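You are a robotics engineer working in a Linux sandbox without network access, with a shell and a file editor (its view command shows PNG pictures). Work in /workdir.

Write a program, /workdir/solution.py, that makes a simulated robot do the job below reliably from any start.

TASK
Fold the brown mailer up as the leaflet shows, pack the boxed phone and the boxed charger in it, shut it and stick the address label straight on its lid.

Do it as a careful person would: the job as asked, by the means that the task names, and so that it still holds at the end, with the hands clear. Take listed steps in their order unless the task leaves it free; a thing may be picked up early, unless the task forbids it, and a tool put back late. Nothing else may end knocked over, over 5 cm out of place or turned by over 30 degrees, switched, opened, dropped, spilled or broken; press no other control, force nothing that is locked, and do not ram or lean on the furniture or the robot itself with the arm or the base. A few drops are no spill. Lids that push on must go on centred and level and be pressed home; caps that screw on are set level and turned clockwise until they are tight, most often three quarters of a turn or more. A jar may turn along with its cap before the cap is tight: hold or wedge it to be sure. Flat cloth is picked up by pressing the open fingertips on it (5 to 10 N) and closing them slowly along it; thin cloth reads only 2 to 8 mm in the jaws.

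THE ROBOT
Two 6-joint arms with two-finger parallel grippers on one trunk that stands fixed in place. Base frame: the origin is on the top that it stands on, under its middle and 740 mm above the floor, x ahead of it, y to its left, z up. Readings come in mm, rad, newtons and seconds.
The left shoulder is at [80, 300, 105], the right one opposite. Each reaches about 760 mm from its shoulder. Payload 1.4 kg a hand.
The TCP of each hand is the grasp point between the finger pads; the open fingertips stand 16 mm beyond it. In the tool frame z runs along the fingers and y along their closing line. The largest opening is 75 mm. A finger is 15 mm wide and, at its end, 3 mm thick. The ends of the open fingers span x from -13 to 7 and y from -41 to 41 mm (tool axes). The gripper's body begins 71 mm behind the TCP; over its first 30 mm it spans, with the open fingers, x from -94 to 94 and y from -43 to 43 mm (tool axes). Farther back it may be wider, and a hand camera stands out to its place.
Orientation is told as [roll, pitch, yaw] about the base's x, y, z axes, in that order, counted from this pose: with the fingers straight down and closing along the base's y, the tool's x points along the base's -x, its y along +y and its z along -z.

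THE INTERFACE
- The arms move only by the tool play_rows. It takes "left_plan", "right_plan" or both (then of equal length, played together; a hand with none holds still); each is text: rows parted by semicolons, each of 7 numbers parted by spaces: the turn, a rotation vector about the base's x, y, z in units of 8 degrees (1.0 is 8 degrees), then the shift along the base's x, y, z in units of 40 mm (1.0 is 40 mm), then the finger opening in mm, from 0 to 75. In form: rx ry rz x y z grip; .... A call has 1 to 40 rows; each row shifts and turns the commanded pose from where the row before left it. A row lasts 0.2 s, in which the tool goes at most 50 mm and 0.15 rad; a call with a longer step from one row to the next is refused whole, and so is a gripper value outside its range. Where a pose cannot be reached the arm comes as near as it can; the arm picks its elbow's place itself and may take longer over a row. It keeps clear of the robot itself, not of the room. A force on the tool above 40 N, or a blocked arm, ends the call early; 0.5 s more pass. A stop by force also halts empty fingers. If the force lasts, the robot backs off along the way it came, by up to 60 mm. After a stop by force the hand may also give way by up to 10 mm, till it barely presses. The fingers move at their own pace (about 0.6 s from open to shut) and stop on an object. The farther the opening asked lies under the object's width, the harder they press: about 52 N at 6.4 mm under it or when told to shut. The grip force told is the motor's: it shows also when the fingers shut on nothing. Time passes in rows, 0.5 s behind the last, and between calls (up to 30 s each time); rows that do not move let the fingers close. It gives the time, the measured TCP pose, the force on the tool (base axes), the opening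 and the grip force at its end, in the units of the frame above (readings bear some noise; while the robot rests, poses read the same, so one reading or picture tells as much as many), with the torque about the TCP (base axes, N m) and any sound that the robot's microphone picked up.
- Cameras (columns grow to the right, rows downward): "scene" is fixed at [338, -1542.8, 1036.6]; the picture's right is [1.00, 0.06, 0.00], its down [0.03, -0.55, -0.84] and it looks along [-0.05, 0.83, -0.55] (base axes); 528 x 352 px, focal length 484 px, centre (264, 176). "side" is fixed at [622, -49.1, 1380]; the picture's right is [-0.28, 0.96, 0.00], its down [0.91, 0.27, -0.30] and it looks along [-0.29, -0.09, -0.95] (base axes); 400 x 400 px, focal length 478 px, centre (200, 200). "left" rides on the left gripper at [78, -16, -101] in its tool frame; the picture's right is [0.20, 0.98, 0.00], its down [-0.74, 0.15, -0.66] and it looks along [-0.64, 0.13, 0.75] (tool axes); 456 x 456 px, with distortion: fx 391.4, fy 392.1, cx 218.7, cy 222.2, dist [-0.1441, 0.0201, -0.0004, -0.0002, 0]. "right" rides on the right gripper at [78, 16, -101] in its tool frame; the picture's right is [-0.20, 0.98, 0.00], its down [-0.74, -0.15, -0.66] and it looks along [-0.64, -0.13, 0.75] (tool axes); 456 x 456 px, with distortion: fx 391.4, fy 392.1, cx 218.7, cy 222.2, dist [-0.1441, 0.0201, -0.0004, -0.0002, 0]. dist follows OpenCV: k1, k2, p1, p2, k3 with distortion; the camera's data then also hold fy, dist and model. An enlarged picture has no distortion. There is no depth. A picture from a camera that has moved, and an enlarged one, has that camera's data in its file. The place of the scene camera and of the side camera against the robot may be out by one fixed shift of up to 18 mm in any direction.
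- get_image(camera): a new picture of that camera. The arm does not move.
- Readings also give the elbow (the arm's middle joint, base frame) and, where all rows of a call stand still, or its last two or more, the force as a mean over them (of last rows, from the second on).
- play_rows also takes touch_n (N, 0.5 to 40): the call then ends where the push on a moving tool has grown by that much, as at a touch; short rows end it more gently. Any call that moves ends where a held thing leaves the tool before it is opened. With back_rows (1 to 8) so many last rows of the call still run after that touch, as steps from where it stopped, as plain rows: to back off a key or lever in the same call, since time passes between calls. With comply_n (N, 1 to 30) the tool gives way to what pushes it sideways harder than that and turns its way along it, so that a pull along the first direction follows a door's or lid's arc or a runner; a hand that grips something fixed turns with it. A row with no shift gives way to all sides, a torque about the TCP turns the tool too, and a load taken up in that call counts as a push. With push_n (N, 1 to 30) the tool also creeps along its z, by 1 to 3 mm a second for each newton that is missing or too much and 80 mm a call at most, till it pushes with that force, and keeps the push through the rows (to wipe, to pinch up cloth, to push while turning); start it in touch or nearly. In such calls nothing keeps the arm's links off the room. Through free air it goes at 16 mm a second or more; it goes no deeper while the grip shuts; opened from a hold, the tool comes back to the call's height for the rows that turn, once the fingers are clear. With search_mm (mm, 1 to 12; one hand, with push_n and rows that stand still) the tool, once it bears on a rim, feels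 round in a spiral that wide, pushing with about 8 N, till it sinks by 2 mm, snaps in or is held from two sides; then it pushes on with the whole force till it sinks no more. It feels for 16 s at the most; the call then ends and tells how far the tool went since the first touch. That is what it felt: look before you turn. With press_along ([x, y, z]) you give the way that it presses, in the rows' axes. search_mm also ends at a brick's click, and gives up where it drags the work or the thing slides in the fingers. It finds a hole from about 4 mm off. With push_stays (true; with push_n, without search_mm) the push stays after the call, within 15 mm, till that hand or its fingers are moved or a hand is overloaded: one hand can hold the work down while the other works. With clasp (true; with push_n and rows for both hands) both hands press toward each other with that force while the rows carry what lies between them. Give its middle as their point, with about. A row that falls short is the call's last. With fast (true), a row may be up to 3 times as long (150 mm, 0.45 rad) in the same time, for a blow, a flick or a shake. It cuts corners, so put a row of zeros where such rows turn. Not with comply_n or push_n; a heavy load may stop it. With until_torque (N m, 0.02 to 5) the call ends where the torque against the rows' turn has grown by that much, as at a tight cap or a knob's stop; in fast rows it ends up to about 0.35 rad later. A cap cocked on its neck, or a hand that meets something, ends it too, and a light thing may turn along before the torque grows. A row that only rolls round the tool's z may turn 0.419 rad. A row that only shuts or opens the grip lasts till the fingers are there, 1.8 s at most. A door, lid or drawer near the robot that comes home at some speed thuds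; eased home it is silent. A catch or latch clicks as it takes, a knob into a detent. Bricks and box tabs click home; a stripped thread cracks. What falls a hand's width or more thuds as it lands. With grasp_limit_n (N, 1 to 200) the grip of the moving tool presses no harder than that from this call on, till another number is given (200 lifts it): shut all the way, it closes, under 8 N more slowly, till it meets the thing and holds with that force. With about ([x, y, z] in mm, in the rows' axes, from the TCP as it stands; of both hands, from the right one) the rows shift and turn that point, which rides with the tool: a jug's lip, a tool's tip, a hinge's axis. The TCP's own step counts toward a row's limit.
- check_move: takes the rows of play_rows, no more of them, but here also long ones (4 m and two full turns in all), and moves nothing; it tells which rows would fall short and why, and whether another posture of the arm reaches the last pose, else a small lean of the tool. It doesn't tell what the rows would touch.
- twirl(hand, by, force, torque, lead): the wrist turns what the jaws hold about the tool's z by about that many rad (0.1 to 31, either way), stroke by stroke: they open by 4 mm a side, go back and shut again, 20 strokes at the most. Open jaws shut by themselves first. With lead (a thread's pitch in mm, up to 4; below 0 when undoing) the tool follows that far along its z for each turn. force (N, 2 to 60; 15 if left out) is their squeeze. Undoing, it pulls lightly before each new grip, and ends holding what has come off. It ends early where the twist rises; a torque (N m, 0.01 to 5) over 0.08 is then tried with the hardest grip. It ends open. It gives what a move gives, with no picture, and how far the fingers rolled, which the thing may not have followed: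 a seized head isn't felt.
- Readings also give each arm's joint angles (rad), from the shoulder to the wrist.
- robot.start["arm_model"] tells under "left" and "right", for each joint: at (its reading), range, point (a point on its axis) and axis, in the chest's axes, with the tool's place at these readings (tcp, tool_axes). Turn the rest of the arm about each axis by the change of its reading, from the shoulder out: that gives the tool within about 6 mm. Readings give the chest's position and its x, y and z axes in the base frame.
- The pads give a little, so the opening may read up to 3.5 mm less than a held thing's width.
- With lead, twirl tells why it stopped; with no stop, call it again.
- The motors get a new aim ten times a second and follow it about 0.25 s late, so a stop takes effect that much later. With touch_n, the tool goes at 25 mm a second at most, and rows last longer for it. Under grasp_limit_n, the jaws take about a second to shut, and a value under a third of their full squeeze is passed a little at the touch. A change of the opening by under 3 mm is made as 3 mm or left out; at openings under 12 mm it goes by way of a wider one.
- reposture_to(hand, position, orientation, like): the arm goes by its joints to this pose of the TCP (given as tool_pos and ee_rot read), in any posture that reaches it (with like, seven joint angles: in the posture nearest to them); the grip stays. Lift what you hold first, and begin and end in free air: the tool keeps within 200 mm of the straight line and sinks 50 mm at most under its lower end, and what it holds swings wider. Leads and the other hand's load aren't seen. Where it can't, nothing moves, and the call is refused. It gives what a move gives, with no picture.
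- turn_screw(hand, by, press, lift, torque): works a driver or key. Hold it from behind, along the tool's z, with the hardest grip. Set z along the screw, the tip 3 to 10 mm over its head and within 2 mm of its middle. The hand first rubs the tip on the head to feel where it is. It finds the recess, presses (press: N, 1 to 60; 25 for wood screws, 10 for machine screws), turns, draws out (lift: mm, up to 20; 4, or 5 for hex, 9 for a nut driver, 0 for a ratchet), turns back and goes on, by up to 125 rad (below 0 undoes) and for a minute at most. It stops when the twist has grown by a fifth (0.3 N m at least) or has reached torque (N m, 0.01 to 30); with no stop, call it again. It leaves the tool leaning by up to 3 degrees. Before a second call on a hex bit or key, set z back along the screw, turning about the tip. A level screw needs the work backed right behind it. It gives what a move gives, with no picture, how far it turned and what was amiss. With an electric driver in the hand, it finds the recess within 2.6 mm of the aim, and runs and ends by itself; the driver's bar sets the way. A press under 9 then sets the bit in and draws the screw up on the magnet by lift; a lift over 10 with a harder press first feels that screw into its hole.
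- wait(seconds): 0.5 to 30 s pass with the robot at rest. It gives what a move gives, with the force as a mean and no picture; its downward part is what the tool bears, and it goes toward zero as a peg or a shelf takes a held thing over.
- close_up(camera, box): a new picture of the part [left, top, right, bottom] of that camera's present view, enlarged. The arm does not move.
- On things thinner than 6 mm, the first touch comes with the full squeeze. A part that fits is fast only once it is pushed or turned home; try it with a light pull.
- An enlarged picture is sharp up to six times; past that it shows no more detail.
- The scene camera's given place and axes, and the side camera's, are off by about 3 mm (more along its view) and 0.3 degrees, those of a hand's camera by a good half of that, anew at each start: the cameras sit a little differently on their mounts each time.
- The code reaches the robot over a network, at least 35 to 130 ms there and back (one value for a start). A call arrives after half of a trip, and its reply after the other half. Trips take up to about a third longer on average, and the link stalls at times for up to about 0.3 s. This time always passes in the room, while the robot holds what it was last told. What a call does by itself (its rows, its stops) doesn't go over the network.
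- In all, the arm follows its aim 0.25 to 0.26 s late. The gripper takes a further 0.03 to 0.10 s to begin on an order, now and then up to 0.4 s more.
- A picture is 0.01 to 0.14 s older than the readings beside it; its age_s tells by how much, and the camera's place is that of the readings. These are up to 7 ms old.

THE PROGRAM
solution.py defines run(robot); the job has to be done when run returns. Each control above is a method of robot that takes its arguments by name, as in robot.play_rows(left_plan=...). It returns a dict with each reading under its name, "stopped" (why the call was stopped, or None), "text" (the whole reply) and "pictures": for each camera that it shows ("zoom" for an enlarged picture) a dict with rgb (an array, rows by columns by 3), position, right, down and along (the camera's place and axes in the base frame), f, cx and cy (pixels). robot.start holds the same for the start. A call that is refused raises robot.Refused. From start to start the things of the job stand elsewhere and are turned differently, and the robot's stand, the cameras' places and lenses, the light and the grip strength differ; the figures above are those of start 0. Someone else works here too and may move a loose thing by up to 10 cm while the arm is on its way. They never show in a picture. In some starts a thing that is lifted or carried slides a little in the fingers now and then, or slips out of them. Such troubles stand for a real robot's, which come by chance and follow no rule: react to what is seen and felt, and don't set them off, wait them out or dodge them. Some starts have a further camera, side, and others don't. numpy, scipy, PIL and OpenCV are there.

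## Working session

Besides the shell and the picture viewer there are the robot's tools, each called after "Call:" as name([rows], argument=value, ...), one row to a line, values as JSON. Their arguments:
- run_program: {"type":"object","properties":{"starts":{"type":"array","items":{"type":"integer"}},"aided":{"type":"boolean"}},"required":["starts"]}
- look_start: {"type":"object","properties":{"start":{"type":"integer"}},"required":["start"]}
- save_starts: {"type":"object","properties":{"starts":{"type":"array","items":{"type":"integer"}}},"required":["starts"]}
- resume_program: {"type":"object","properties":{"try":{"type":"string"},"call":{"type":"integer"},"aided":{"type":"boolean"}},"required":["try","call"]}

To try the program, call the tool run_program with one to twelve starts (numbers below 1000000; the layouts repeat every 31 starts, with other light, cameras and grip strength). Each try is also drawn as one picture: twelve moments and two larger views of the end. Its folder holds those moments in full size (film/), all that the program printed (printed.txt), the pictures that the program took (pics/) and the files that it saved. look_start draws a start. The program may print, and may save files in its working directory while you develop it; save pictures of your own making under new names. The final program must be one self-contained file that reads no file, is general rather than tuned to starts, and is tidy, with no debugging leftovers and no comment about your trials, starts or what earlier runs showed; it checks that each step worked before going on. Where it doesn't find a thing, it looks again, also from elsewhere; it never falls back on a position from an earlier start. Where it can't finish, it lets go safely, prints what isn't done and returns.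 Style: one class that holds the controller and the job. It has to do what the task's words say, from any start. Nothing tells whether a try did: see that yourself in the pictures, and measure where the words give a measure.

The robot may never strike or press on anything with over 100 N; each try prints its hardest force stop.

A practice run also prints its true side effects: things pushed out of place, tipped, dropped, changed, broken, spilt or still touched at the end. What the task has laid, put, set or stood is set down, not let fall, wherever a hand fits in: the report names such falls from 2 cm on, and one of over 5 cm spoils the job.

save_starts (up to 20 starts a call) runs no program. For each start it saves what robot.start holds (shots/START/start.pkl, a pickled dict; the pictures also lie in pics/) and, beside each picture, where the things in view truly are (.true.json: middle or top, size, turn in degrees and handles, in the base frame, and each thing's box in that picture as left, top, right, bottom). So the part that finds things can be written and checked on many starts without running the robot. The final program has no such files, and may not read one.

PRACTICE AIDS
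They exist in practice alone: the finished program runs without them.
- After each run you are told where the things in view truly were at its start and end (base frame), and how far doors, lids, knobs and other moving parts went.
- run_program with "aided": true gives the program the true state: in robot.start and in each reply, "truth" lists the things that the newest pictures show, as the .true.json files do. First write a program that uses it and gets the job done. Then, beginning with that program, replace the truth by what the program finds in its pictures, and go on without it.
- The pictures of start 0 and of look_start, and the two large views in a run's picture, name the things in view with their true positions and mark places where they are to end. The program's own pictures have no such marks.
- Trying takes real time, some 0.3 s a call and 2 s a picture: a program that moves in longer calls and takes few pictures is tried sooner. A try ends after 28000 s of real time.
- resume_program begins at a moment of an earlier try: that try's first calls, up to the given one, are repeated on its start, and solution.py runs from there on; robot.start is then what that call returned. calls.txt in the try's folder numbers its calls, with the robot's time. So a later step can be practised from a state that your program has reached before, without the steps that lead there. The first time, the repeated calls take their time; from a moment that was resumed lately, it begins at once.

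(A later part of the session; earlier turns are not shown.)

```bash
cd /workdir && ls && wc -l src/*.py && cat /tmp/sall.txt | cut -c1-200 | tail -80
```

```text
__pycache__
dev
mk.sh
old
pics
runs
sh.sh
shots
show.sh
solution.py
src
start0
tools
view
  323 src/a_head.py
  204 src/b_arm.py
  117 src/c_plan.py
  184 src/d_see.py
  119 src/e_find.py
    9 src/e_look.py
  250 src/f_place.py
  186 src/g_fold.py
  148 src/h_job.py
  114 src/z_dev.py
 1654 total
4 28s Clr[338 119 -17] raisfron:r1 Cr[338 -121 -97] raisback:l1 creafron:r0 Cr[293 -1 -147] foldear:r0 foldear:r4 rollside:r0 Cr[308 -1 153] foldear:l0 foldear:l4 rollside:l0 Cr[248 -31 -177] foldflap
6 35s Cr[293 73 13] raisfron:l1 Cr[293 -47 -97] raisback:l1 creafron:r0 Cr[278 13 -147] foldear:r0 foldear:r4 rollside:r0 Cr[278 -17 143] foldear:l0 foldear:l4 rollside:l0 Cr[278 13 -177] foldflap:r0 
7 35s Cr[308 -196 -35] raisfron:r1 Cr[353 -256 -95] raisback:l1 Cr[338 -166 -95] creafron:r0 Cr[323 -256 25] foldear:l0 foldear:l3 Cr[323 -166 -155] rollside:r1 Cr[308 -226 155] foldear:l0 foldear:l4 
8 27s Cr[314 -241 -25] raisfron:r2 Cr[344 -181 -105] raisback:l1 creafron:r0 Cr[314 -211 -155] Cr[329 119 -155] foldear:r0 foldear:r3 rollside:r0 Cr[314 -1 155] foldear:l0 foldear:l4 rollside:l0 foldf
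9 46s Cr[301 -229 -17] raisfron:r2 Cr[346 -289 -97] raisback:l1 Cr[331 -169 -97] creafron:r0 Cr[331 -289 163] foldear:l0 foldear:l5 rollside:l2 Cr[316 161 -157] foldear:r0 foldear:r4 rollside:r0 Cl[31
10 29s Cr[366 -120 -20] raisfron:r1 Cr[336 -150 -100] raisback:l1 creafron:r0 Cr[321 -150 -160] foldear:r0 foldear:r4 rollside:r0 Cr[321 -180 160] foldear:l0 foldear:l4 rollside:l0 Cr[276 0 -180] fold
11 33s Clr[318 -148 -30] raisfron:r1 Cr[333 -328 -100] raisback:l2 Cr[318 -178 -100] creafron:r0 Cr[258 -28 -140] foldear:r0 foldear:r4 rollside:r0 Cr[288 -238 150] foldear:l1 foldear:l4 rollside:l0 C
12 24s Cr[312 -206 34] raisfron:l1 Cr[357 -26 94] raisback:r2 creafron:l0 Cr[327 -236 154] foldear:l0 foldear:l4 rollside:l0 Cr[327 -26 -156] foldear:r0 foldear:r4 rollside:r0 foldflap:l1 Cr[312 -56 1
13 34s Clr[307 -43 32] raisfron:l1 Cl[322 47 102] raisback:r1 creafron:l0 Cl[277 -43 142] foldear:l0 foldear:l4 rollside:l0 Cr[292 -13 -148] foldear:r0 foldear:r4 rollside:r0 Cr[292 17 172] foldflap:r
14 32s Clr[268 -263 26] Cr[358 -263 26] raisfron:l1 Cr[328 7 106] raisback:r2 creafron:l0 Cr[298 -23 146] foldear:l0 foldear:l4 rollside:l0 Cr[313 -23 -154] foldear:r0 foldear:r4 rollside:r0 Cr[268 -2
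15 28s Clr[253 -184 20] raisfron:l2 Cr[298 -94 100] raisback:r2 creafron:l0 Cr[283 -214 160] foldear:l1 foldear:l4 rollside:l0 Cr[253 -64 -140] foldear:r0 foldear:r4 rollside:r1 Cr[253 -64 170] foldfl
16 27s Clr[305 -179 24] raisfron:l1 Cr[335 -119 104] raisback:r3 creafron:l0 Cr[305 -209 144] foldear:l0 foldear:l4 rollside:l0 Cr[320 -89 -156] foldear:r0 foldear:r4 rollside:r0 foldflap:l0 Cr[320 -5
17 29s Clr[312 -210 27] raisfron:l1 Cr[342 0 97] raisback:r1 creafron:l0 Cr[312 -210 157] foldear:l0 foldear:l3 rollside:l0 Cr[312 -30 -153] foldear:r0 foldear:r4 rollside:r0 Cr[267 -30 -173] foldflap
18 28s Cr[350 -160 20] raisfron:l1 Cr[335 -160 -100] raisback:l1 creafron:r0 Cr[335 -130 -160] foldear:r0 foldear:r4 rollside:r0 Cr[320 -220 160] foldear:l0 foldear:l4 rollside:l0 Cr[320 -40 170] fold
19 31s Cr[361 -69 -24] raisfron:r1 Cr[331 -159 -104] raisback:l1 creafron:r0 Cr[316 -69 -154] foldear:r0 foldear:r4 rollside:r0 Cr[316 -99 156] foldear:l0 foldear:l4 rollside:l0 Cr[316 -39 166] foldfl
20 33s Clr[306 -190 24] raisfron:l1 Cr[351 -280 -96] raisback:l1 Cr[351 -160 -86] creafron:r0 Cr[306 -130 -156] foldear:r0 foldear:r4 rollside:r1 Cr[306 -190 154] foldear:l0 foldear:l4 rollside:l1 Cr[
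21 37s Cr[309 -42 27] raisfron:l1 Cr[339 -132 -103] raisback:l1 creafron:r0 Cr[309 -42 -153] foldear:r0 foldear:r4 rollside:r0 Cr[309 -132 157] foldear:l0 foldear:l4 rollside:l0 Cr[309 -42 167] foldfl
22 28s Cr[310 -183 -16] Clr[370 -153 24] raisfron:l1 Cr[325 -153 -106] raisback:l1 creafron:r0 Cr[325 -183 -166] Cr[325 147 -156] foldear:r0 foldear:r3 rollside:r0 Cl[310 -3 154] foldear:l0 foldear:l4
23 26s Cr[355 -226 24] raisfron:l1 Cr[340 -46 104] raisback:r2 creafron:l0 Cr[325 -16 154] foldear:l0 foldear:l4 rollside:l0 Cr[325 -46 -156] foldear:r0 foldear:r4 rollside:r0 foldflap:l0 Cr[310 -46 1
24 25s Cr[356 -250 25] raisfron:l1 Cr[326 -70 105] raisback:r2 creafron:l0 Cr[311 -70 145] foldear:l0 foldear:l4 rollside:l0 Cr[311 -100 -155] foldear:r0 foldear:r4 rollside:r0 foldflap:l0 Cr[326 -100
25 29s Cr[295 -262 -18] raisfron:r3 Cr[340 -172 -98] raisback:l1 creafron:r0 Cr[325 -142 -158] foldear:r0 foldear:r4 rollside:r0 Cr[310 -82 152] foldear:l0 foldear:l4 rollside:l0 Cr[310 -22 172] foldf
26 25s raisfron:r4 Cr[340 -58 101] raisback:r2 creafron:l2 Cr[325 -28 151] foldear:l0 foldear:l4 rollside:l0 Cr[310 -58 -149] foldear:r0 foldear:r4 rollside:r0 Cr[295 -88 171] foldflap:l0 foldwing:r1 
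27 32s Cr[316 -250 -30] raisfron:r2 Cr[346 -100 100] raisback:r2 Cr[301 -190 140] creafron:r1 Cr[316 -280 150] foldear:l1 Cr[301 -250 180] foldear:l4 Cr[331 -280 150] rollside:l1 Cr[331 -130 -160] fol
29 28s Cr[348 -234 23] raisfron:l1 Cr[348 -294 -97] raisback:l2 Cr[333 -174 -97] creafron:r0 Cr[333 -294 163] foldear:l1 foldear:l5 rollside:l2 Cr[318 -84 -157] foldear:r0 foldear:r4 rollside:r0 foldf
30 30s Cr[319 -163 -31] raisfron:r1 Cr[334 -163 -101] raisback:l1 creafron:r0 Cr[319 -43 -151] foldear:r0 foldear:r4 rollside:r0 Cr[319 -103 159] foldear:l0 foldear:l4 rollside:l0 Cr[304 -13 -171] fol
```

```bash
cd /workdir && cat src/a_head.py src/b_arm.py
```

```text
"""Folds a roll-end mailer, packs a phone and a charger in it, shuts it and labels it.

Lengths are in mm and angles in degrees; joint angles alone are in radians. Poses are 4 x 4 matrices, and most
functions also take arrays of them. The mailer's frame has its origin under the middle of its floor, X toward the
front wall and Z up. A side of the mailer is named by the sign of its Y.
"""
import re
from functools import partial
from itertools import groupby, product
from types import SimpleNamespace as Record

import cv2
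import numpy as np
from scipy.optimize import least_squares
from scipy.sparse import csr_matrix
from scipy.sparse.csgraph import dijkstra
from scipy.spatial import cKDTree
from scipy.spatial.transform import Rotation

HANDS = ('left', 'right')
OTHER = {'left': 'right', 'right': 'left'}
OUTWARD = {'left': 1, 'right': -1}
SIDES = (1, -1)
JOINTS = [0, 1, 3, 4, 5, 6]
TOOL_DOWN = np.diag([-1.0, 1.0, -1.0])
WORLD = np.eye(4)
TIP = np.array([-3.0, 0.0, 16.0])
SAG_PER_NM = np.array([0.0, 0.1, 0.13, 0.42, 0.55, 0.0])
BASE_LEAN = np.array([0.0, -0.85, 0.0, 4.2, 0.0, 2.4])
# How far the joints' zeros, and the turn and place of an arm's base or of a camera, may be from what the robot tells.
DOUBTS = {'joints': (0.3, 0.4, 0.6, 2.3, 1.2, 2.3), 'base': (0.1, 0.1, 0.01, 1.2, 1.2, 1.2),
          'hand camera': (0.2, 0.2, 0.2, 1.7, 1.7, 1.7), 'fixed camera': (0.3, 0.3, 0.3, 12, 12, 12)}
GIVE_PER_N = 0.3
# Costs of a way to do a step: one that is taken without a search for a better place, and one that is never taken.
GOOD, HOPELESS = 7.0, 40.0

# The hand as balls (x, y, z, radius) in the tool's frame: one shut finger, from its tip back, and the rest.
FINGER = np.array([(1, 2, 12, 4), (-2, 3, -2, 7), (0, 6, -18, 8), (-24, 5, -18, 6), (-2, 10, -36, 10),
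                   (-24, 10, -36, 10), (-44, 8, -36, 8), (-6, 14, -58, 13), (-32, 14, -58, 13), (-58, 14, -60, 13),
                   (-84, 14, -64, 12)], float)
PALM = np.array([(x, y, -83, 13) for x in (-5, -31, -57, -83) for y in (-31, 31)]
                + [(-44, 0, z, 30) for z in (-100, -125, -150, -175)]
                + [(-82, 0, -105, 17), (-5, 0, -88, 15)] + [(x, 0, -119, 10) for x in (12, 32, 52)], float)
HAND_CAMERA = (83.0, 16.0, -112.0, 18.0)

SIZES = {'phone': (135.0, 56.0, 18.0), 'charger': (80.0, 46.0, 20.0), 'feeder': (118.0, 120.0, 75.0),
         'label': (90.0, 60.0, 75.0)}
LABEL_ON_FEEDER = 38.0

CARD = 3.0
# Each panel: parent, a point of its crease, the axis that folds it inward, and its outline in the flat blank.
PANELS = {
    'floor': (None, None, None, [(66.4, 108.2), (-66.4, 108.2), (-66.4, -108.2), (66.4, -108.2)]),
    'front': ('floor', (66.4, 0), (0, -1), [(66.4, -105), (129.3, -105), (129.3, -11), (119, -4), (119, 4),
                                            (129.3, 11), (129.3, 105), (66.4, 105)]),
    'back': ('floor', (-66.4, 0), (0, 1), [(-66.4, 105), (-129.3, 105), (-129.3, -105), (-66.4, -105)]),
    'lid': ('back', (-129.3, 0), (0, 1), [(-129.3, 97), (-259, 97), (-259, -97), (-129.3, -97)]),
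    'flap': ('lid', (-259, 0), (0, 1), [(-259, 92.5), (-296, 92.5), (-310, 86), (-315.7, 72),
                                        (-315.7, -72), (-310, -86), (-296, -92.5), (-259, -92.5)]),
}
EAR = [(69.3, 104.8), (127, 104.8), (125, 141.7), (111.3, 167), (69.3, 167)]
INNER_END = [(60.7, 238.5), (47, 238.5), (46, 241.5), (24, 241.5), (23, 238.5)]
for sign in SIDES:
    PANELS.update({(part, sign): (parent, (0, sign * crease), (sign, 0), [(x, sign * y) for x, y in outline][::sign])
                   for part, parent, crease, outline in (
        ('front ear', 'front', 104.8, EAR),
        ('back ear', 'back', 104.8, [(-x, y) for x, y in EAR[::-1]]),
        ('wing', 'lid', 96.4, [(-132.4, 96.4), (-134, 105), (-138, 114.6), (-146, 124), (-157, 133),
                               (-186, 150.7), (-233, 150.7), (-252, 96.4)]),
        ('outer', 'floor', 108.2, [(67.9, 108.2), (67.9, 171.2), (-67.9, 171.2), (-67.9, 108.2)]),
        ('rim', ('outer', sign), 171.2, [(63.6, 171.2), (63.6, 178), (-63.6, 178), (-63.6, 171.2)]),
        ('inner', ('rim', sign), 178.0, [(63.6, 178), *INNER_END, *[(-x, y) for x, y in INNER_END[::-1]],
                                         (-63.6, 178)]))})
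HINGES = list(PANELS)[1:]
WALLS = {1: 'front', -1: 'back'}
LID = ['lid', 'flap', ('wing', 1), ('wing', -1)]

# Steps of colour across an edge, as weights of the logarithms of red, green and blue that make them about one.
BRIGHT = np.full(3, 1 / 3)
BROWN = np.array([1.5, -1.0, -0.5]) / 0.2
TEAL = np.array([-1.0, 1.0, 0.0]) / 0.3
BLUE = np.array([-1.0, 0.0, 1.0]) / 0.6
CREAM = BRIGHT / 0.6 + np.array([0.5, 0.5, -1.0]) / 0.25
# The top of each thing: lines with its inside to their left, and the step of colour across them.
LOOKS = {
    'phone': [([(-42, -28), (67.5, -28), (67.5, 28), (-42, 28)], BRIGHT / 0.4),
              ([(-42, 28), (-67.5, 28), (-67.5, -28), (-42, -28), (-42, 28)], TEAL)],
    'charger': [([(40, -23), (40, 23), (-40, 23), (-40, -23), (40, -23)], BLUE)],
    'label': [([(15, 30), (-45, 30), (-45, -30), (15, -30)], BRIGHT / 0.9),
              ([(25, -30), (45, -30), (45, 30), (25, 30)], BRIGHT / 0.45),
              ([(0, 60), (-97, 60), (-97, -60), (0, -60)], -BRIGHT / 0.6)]}


def vec(*values):
    return np.stack(np.broadcast_arrays(*values), -1).astype(float)


def norm(vector):
    return np.linalg.norm(vector, axis=-1)


def unit(vector):
    return np.asarray(vector, float) / np.maximum(norm(vector), 1e-9)[..., None]


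def sin(degrees):
    return np.sin(np.radians(degrees))


def cos(degrees):
    return np.cos(np.radians(degrees))


def wrap(degrees, period=360.0):
    return (degrees + period / 2) % period - period / 2


def bearing(vector):
    return np.degrees(np.arctan2(vector[..., 1], vector[..., 0]))


def short_of(values, least):
    return np.maximum(0, least - values)


def grid(*axes):
    """Every combination of the axes' values, one to a row."""
    return vec(*np.meshgrid(*axes, indexing='ij')).reshape(-1, len(axes))


def rotation(vector):
    """The rotation matrix of a rotation vector."""
    vector = np.radians(vector)
    return Rotation.from_rotvec(vector.reshape(-1, 3)).as_matrix().reshape(*vector.shape, 3)


def rotation_vector(matrix):
    axes = matrix[..., :3, :3]
    return np.degrees(Rotation.from_matrix(axes.reshape(-1, 3, 3)).as_rotvec()).reshape(axes.shape[:-1])


def pose(axes, place=(0, 0, 0)):
    matrix = np.zeros(np.broadcast_shapes(np.shape(axes)[:-2], np.shape(place)[:-1]) + (4, 4))
    matrix[..., :3, :3], matrix[..., :3, 3], matrix[..., 3, 3] = axes, place, 1
    return matrix


def shift(offset):
    return pose(WORLD[:3, :3], offset)


def raised(matrix, height):
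    return shift(vec(0, 0, height)) @ matrix


def rotate(matrix, vector):
    return (matrix[..., :3, :3] @ np.asarray(vector, float)[..., None])[..., 0]


def turn(vector, centre):
    """The motion that turns by a rotation vector about a point."""
    axes = rotation(vector)
    return pose(axes, centre - rotate(axes, centre))


def flat_pose(x, y, yaw):
    return pose(rotation(vec(0, 0, yaw)), vec(x, y, 0))


def yaw_of(matrix):
    return bearing(matrix[..., :2, 0])


def inverse(matrix):
    axes = np.swapaxes(matrix[..., :3, :3], -1, -2)
    return pose(axes, -rotate(axes, matrix[..., :3, 3]))


def apply(matrix, points):
    """Where each pose takes a point, or each of a row of points."""
    place = matrix[..., :3, 3] if np.ndim(points) == 1 else matrix[..., None, :3, 3]
    return np.asarray(points, float) @ np.swapaxes(matrix[..., :3, :3], -1, -2) + place


def between(first, last, part):
    part = np.asarray(part, float)[..., None]
    axes = rotation(part * rotation_vector(last @ inverse(first))) @ first[:3, :3]
    return pose(axes, first[:3, 3] + part * (last - first)[:3, 3])


def tool_axes(camera, lean=0.0, roll=0.0):
    """Axes of a tool whose camera is at the given bearing.

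    With lean the fingers point away from the camera's side, with roll they swing along their closing line.
    """
    return rotation(vec(0, 0, camera + 180)) @ rotation(vec(0, -lean, 0)) @ rotation(vec(roll, 0, 0)) @ TOOL_DOWN


def tip_pose(axes, place, point=TIP):
    """The pose of the TCP that puts a point of the tool at a place."""
    return pose(axes, place - rotate(axes, point))


def pitched_axes(side, lean, pitch):
    """Axes of a tool that closes along X with its camera to one side of the mailer, pitched to point toward -X."""
    return rotation(vec(0, pitch, 0)) @ tool_axes(90 * side, lean)


def rolled_axes(lean, roll):
    """Axes of a tool that closes along Y with its camera to the mailer's front, rolled to point toward -Y."""
    return rotation(vec(-roll, 0, 0)) @ tool_axes(0, lean)


def axes_along(fingers, camera):
    return np.array([camera, np.cross(fingers, camera), fingers]).T


def wall_point(end, angle, radius, y, behind=0.0):
    """A point of the front or the back wall folded by an angle, or so far behind its outer face."""
    return vec(end * (66.4 + radius * cos(angle) + behind * sin(angle)), y,
               CARD / 2 + radius * sin(angle) - behind * cos(angle))


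def lid_point(rise, short, y, above=CARD / 2):
    """A point over the lid, so far short of its end, when it rises at an angle from the upright back wall."""
    return vec(-66.4, y, 64.5) + rotate(rotation(vec(0, -rise, 0)), (129.7 - short, 0, above))


def backed(matrix, distance):
    return matrix @ shift((0, 0, -distance))


def panel_poses(folds):
    """The motions that take the panels from the flat blank to their folded places."""
    creases, axes = (np.array([(*PANELS[name][k], z) for name in HINGES]) for k, z in ((1, CARD / 2), (2, 0)))
    poses = {'floor': WORLD}
    for name, fold in zip(HINGES, turn(axes * [[folds.get(name, 0.0)] for name in HINGES], creases)):
        poses[name] = poses[PANELS[name][0]] @ fold
    return poses


def block(frame, low, high):
    """An obstacle: the pose of a cuboid's middle, with its half sizes for a last row."""
    matrix = frame @ shift(np.add(low, high) / 2)
    matrix[..., 3, :3] = np.subtract(high, low) / 2
    return matrix


def gaps(balls, blocks):
    """The distance from each ball to the nearest block, below zero within it."""
    beyond = abs((balls[..., None, :, :3] - blocks[..., None, :3, 3]) @ blocks[..., :3, :3]) - blocks[..., 3:, :3]
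    x, y, z = np.moveaxis(beyond, -1, 0)
    outside = np.sqrt(np.maximum(x, 0) ** 2 + np.maximum(y, 0) ** 2 + np.maximum(z, 0) ** 2)
    return (outside + np.minimum(np.maximum(np.maximum(x, y), z), 0)).min(-2) - balls[..., 3]


def apart(balls, others):
    """How far two sets of balls are from each other; the robot wants more room between the thick parts."""
    first, second = balls[..., :3], others[:, :3]
    squares = (first ** 2).sum(-1)[..., None] + (second ** 2).sum(-1) - 2 * first @ second.T
    radii = balls[..., 3:] + others[:, 3] + 22 * ((balls[..., 3:] > 15) & (others[:, 3] > 15))
    return (np.sqrt(np.maximum(squares, 0)) - radii).min((-1, -2))


def stop(place, axes, give=(0, 0, 0), folds=None, opening=0.0, point=TIP, firm=0.0, then=None):
    """Where a point of the tool is to be in the mailer's frame, while the mailer has these folds.

    `give` holds the turns about the tool's own axes that count as little. A `firm` stop is made slowly, with the
    command up to that far ahead of the loaded tool. `then` is called with the task once the tool is there.
    """
    return Record(place=np.array(place, float), axes=axes, give=np.array(give, float), folds=folds or {},
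                  opening=opening, point=np.array(point, float), firm=firm, then=then)


def astride(first, second, axes, **more):
    """A stop with a fingertip at each of two points, to which the tool tilts from its given axes."""
    span = second - first
    tilt = np.cross(unit(span * (1, 1, 0)), (0, 0, 1)) * bearing(vec(norm(span[:2]), span[2]))
    return stop((first + second) / 2, rotation(tilt) @ axes, (0, 12, 0), opening=min(75, norm(span)), **more)


def brace(spot, play=(20, 40), axes=None, force=21, skip=(), start=0):
    """How the other hand holds the mailer from a given stop on: within `play` of a spot, with one of some axes."""
    if axes is None:
        axes = tool_axes(*grid(range(0, 360, 30), (0, 15, 30, 45), (-20, 0, 20)).T)
    return Record(spot=vec(*spot), play=vec(*play, 0), axes=axes, force=force, skip=skip, start=start)


def way(stops, skip=(), hold=None, cost=0.0, result=None, hands=HANDS, grasp=None):
    """One way to do a step: a hand's stops, the panels that it may touch, and the folds that it should leave."""
    return Record(stops=stops, skip=skip, hold=hold, cost=cost, result=result or {}, hands=hands, grasp=grasp)


def eye_of(picture):
    return pose(np.array([picture['right'], picture['down'], picture['along']]).T, picture['position'])


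def require(condition, failure):
    if not condition:
        raise RuntimeError(failure)


def six_numbers(matrix):
    return np.r_[rotation_vector(matrix), matrix[:3, 3]]


def from_six(numbers):
    return pose(rotation(numbers[:3]), numbers[3:])


def along_lines(corners, spacing):
    """Evenly spaced points on a chain of lines, and the lines' directions there."""
    corners = vec(*np.transpose(corners), 0)
    pairs = [(a + (b - a) * (k + 0.5) / count, unit(b - a)) for a, b in zip(corners, corners[1:])
             for count in [int(round(norm(b - a) / spacing))] for k in range(count)]
    return np.swapaxes(pairs, 0, 1)


def hidden(eye, rays, balls):
    """Whether each ray from an eye meets a ball."""
    distance = norm(balls[..., :3] - eye)
    width = np.where(distance > 1.5 * balls[..., 3], (balls[..., 3] + 5) / distance, 0)
    return (unit(balls[..., :3] - eye) @ unit(rays).T > np.sqrt(short_of(width ** 2, 1))[..., None]).any(-2)


class MailerJob:
    """The controller of both arms, what they see, and the job."""

    def __init__(self, robot):
        self.robot = robot
        self.reading = robot.start
        self.arms = {hand: self.arm_geometry(robot.start['arm_model'][hand]) for hand in HANDS}
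        self.cameras = dict(robot.start['pictures'])
        self.fixed_cameras = [camera for camera in ('side', 'scene') if camera in self.cameras]
        self.errors = {part: np.zeros(6) for part in (*product(HANDS, ('joints', 'base', 'hand camera')),
                                                      *product(self.fixed_cameras, ['fixed camera']))}
        self.grip = {hand: np.clip(self.opening(hand), 0, 75) for hand in HANDS}
        self.aim, self.sent, self.heard = {}, {}, ''
        self.anchor(*HANDS)
        self.hand_camera = {hand: inverse(self.read_pose(hand)) @ eye_of(self.cameras[hand]) for hand in HANDS}
        self.sheet = self.flat_sheet()
        self.box, self.edge, self.wall = None, np.inf, self.arms['left'].foot[1] + 120
        self.folds = dict.fromkeys(HINGES, 0.0)
        self.things, self.packed, self.load = {}, [], dict.fromkeys(HANDS, np.zeros((0, 4)))
        self.random = np.random.default_rng(0)

    # ---------------------------------------------------------------- kinematics

    def arm_geometry(self, model):
        """The arm's axes and links in the posture nearest to the model's that points the tool straight down."""
        chest = np.array(self.reading['chest position'])
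        arm = Record(at=np.array(model['at'])[JOINTS], range=np.array(model['range'])[JOINTS].T,
                     point=np.array(model['point'])[JOINTS] + chest, axis=unit(np.array(model['axis'])[JOINTS]))
        home = vec(0, *arm.at[1:3], np.pi - arm.at[1:3].sum(), np.pi / 2, 0)
        links = self.links(arm, home)
        arm.rest = arm.at
        arm.at, arm.axis, arm.point = home, rotate(links, arm.axis), rotate(links, arm.point) + links[:, :3, 3]
        arm.tool = links[5] @ pose(rotation(rotation_vector(np.array(model['tool_axes']).T)), model['tcp'] + chest)
        arm.foot, wrist = arm.point[0] * [1, 1, 0], vec(*arm.point[5, :2], arm.point[4, 2])
        arm.plane = [complex(x - arm.foot[0], z) for x, _, z in (*arm.point[1:4], wrist)]
        arm.wrist = apply(inverse(arm.tool), wrist)
        arm.sense = np.sign([arm.axis[0, 2], 1, 1, 1, arm.axis[4, 0], arm.axis[5, 2]])
        return arm

    @staticmethod
    def links(arm, joints):
        links = turn(arm.axis * np.degrees(joints - arm.at)[..., None], arm.point)
        for j in range(1, 6):
            links[..., j, :, :] = links[..., j - 1, :, :] @ links[..., j, :, :]
        return links

    def forward(self, hand, joints):
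        return self.links(self.arms[hand], joints)[..., 5, :, :] @ self.arms[hand].tool

    def solve(self, hand, target):
        """The joint angles of a pose, and by how many degrees they stay within their ranges."""
        arm = self.arms[hand]
        wrist = apply(target, arm.wrist) - arm.foot
        heading = np.arctan2(wrist[..., 1], wrist[..., 0])
        axes = target[..., :3, :3] * np.diag(TOOL_DOWN)
        level = (axes[..., 0, :] + 1j * axes[..., 1, :]) * np.exp(-1j * heading)[..., None]
        pitch = np.arctan2(level[..., 2].real, axes[..., 2, 2])
        swing = -np.arcsin(np.clip(level[..., 2].imag, -1, 1))
        spin = np.arctan2(level[..., 0].imag, level[..., 1].imag)
        shoulder, elbow, knuckle, centre = arm.plane
        upper, fore = elbow - shoulder, knuckle - elbow
        span = norm(wrist[..., :2]) + 1j * wrist[..., 2] + (knuckle - centre) * np.exp(-1j * pitch) - shoulder
        cosine = (abs(span) ** 2 - abs(upper) ** 2 - abs(fore) ** 2) / (2 * abs(upper) * abs(fore))
        bend = np.angle(fore / upper) + np.arccos(np.clip(cosine, -1, 1))
        lift = -np.angle(span / (upper + fore * np.exp(-1j * bend)))
        joints = arm.at + arm.sense * vec(heading, lift, bend, pitch - lift - bend, swing, spin)
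        room = np.degrees(np.minimum(joints - arm.range[0], arm.range[1] - joints).min(-1))
        return joints, np.min([room, 100 * (0.95 - cosine), self.unfolded(joints)], 0)

    @staticmethod
    def unfolded(joints):
        """By how many degrees the elbow may bend further before the hand meets its own arm."""
        return 169 - np.degrees(joints[..., 2] + joints[..., 3] / 2)

    def sag(self, hand, joints):
        """How far the arm's own weight bends each joint beyond its reading."""
        arm = self.arms[hand]
        links, point = self.links(arm, joints), arm.point
        middles = np.array([point[0], (point[1] + point[2]) / 2, (point[2] + point[3]) / 2 + [40, 0, 0], point[4],
                            point[5] + [0, 0, 20], point[5] + [-5, 0, -50]])
        borne = np.triu(np.ones((6, 6))) * vec(0, 1.3, 0.9, 0.45, 0.35, 0.7) * 9.81e-3
        lever = (borne @ (rotate(links, middles) + links[..., :3, 3])
                 - borne.sum(1)[:, None] * (rotate(links, point) + links[..., :3, 3]))
        return SAG_PER_NM * np.cross(lever, rotate(links, arm.axis))[..., 2]

    def correction(self, hand, joints):
        """The motion from where the TCP reads at these joint angles to where it truly is.

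        The joints' offsets turn the tool in its resting posture, but don't shift it there.
        """
        arm, offsets = self.arms[hand], np.radians(self.errors[hand, 'joints'])
        bent, base = joints + offsets + np.radians(self.sag(hand, joints)), BASE_LEAN + self.errors[hand, 'base']
        true, read, true_rest, read_rest = self.forward(hand, np.array([bent, joints, arm.rest + offsets, arm.rest]))
        return shift(base[3:] - (true_rest - read_rest)[:3, 3]) @ turn(base[:3], arm.foot) @ true @ inverse(read)

    # ---------------------------------------------------------------- readings

    def joints(self, hand):
        return np.array(self.reading[hand + '_joint angles'])[JOINTS]

    def read_pose(self, hand):
        axes = Rotation.from_euler('xyz', self.reading[hand + '_ee_rot']).as_matrix()
        return pose(axes @ TOOL_DOWN, self.reading[hand + '_tool_pos'])

    def tool(self, hand):
        return self.correction(hand, self.joints(hand)) @ self.read_pose(hand)

    def tip(self, hand):
        return apply(self.tool(hand), TIP)

    def lag(self, hand):
        return apply(self.aim[hand], TIP) - self.tip(hand)

    def force(self, hand):
        return np.array(self.reading.get(hand + '_mean force', self.reading[hand + '_wrist_force']))

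    def opening(self, hand):
        return self.reading[hand + '_gripper_width']

    def take(self, reply):
        self.reading = reply
        self.heard += ' '.join(re.findall('heard:.*', reply['text']))

    def wait(self, seconds):
        self.take(self.robot.wait(seconds=seconds))

    # ---------------------------------------------------------------- motion

    def anchor(self, *hands):
        """Count the next rows from where the hands have got to."""
        for hand in hands:
            self.aim[hand], self.sent[hand] = self.tool(hand), self.read_pose(hand)

    def command(self, hand, target):
        """The pose to ask for so that the TCP truly gets to the target."""
        asked = target
        for _ in range(2):
            asked = inverse(self.correction(hand, self.solve(hand, asked)[0])) @ target
        return asked

    def row(self, hand, target, opening):
        last = self.sent[hand]
        if not np.allclose(target, self.aim[hand], atol=1e-6):
            self.sent[hand] = self.command(hand, target)
        self.aim[hand], self.grip[hand] = target, opening
        numbers = [*rotation_vector(self.sent[hand] @ inverse(last)) / 8, *(self.sent[hand] - last)[:3, 3] / 40]
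        return ' '.join(f'{number:.5f}' for number in numbers) + f' {opening:.1f}'

    def move(self, hand, *path, grip=None, step=10.0, rest=0, both=False, **options):
        """Take a hand through poses in rows of `step` mm, and return whether it got to the end.

        `grip` is an opening to take at once, or a list of openings to reach along with the poses. With `both`, the
        other hand goes along as if the two were one body.
        """
        path, other = path or [self.aim[hand]], inverse(self.aim[hand]) @ self.aim[OTHER[hand]]
        grips = np.broadcast_to(self.grip[hand] if grip is None else grip, len(path))
        rows = [(self.aim[hand], self.grip[hand] if np.ndim(grip) else grips[0])]
        for target, opening in zip(path, grips):
            last, was = rows[-1]
            count = max(norm((target - last)[:3, 3]) / step, norm(rotation_vector(target @ inverse(last))) / min(7, step))
            parts = np.linspace(0, 1, int(count) + 2)[1:]
            rows += zip(between(last, target, parts), was + parts * (opening - was))
        rows = rows[1:] + rows[-1:] * rest
        for first in range(0, len(rows), 40):
            plans = {hand + '_plan': ';'.join(self.row(hand, *row) for row in rows[first:first + 40])}
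            if both:
                plans[OTHER[hand] + '_plan'] = ';'.join(self.row(OTHER[hand], target @ other, opening)
                                                        for target, opening in rows[first:first + 40])
            self.take(self.robot.play_rows(**plans, **options))
            if self.reading['stopped'] or 'out of reach' in self.reading['text']:
                self.anchor(hand)
                slipped = re.search(r'row (\d+).*left the tool', self.reading['text'])
                if not slipped:
                    return False
                poses, openings = zip(*rows[first + int(slipped[1]):] or rows[-1:])
                return self.move(hand, *poses, grip=openings, step=1.2 * step, **options)
        return True

    def nudge(self, hand, offset, **options):
        return self.move(hand, shift(offset) @ self.aim[hand], **options)

    def strain(self, hand, goal, most, grip=None, within=2.5):
        """Lead the command ahead of a loaded tool, by `most` mm at the most, until its tip is at the goal."""
        for share in (0.75, 1, 1):
            lead = share * self.lag(hand)
            if not self.move(hand, shift(lead * most / max(most, norm(lead))) @ goal, grip=grip, step=4):
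                return False
            if norm(apply(goal, TIP) - self.tip(hand)) < within:
                break
        return True

    def press(self, hand, force, rows=9):
        """Bear on what lies just below the fingers, and keep bearing on it."""
        return self.move(hand, rest=rows, push_n=force, press_along=[0, 0, -1], push_stays=True)

    def rise(self, hand, height):
        self.anchor(hand)
        return self.nudge(hand, vec(0, 0, height), step=12)

    def withdraw(self, hand, distance):
        self.anchor(hand)
        return self.move(hand, backed(self.aim[hand], distance), step=12)
```

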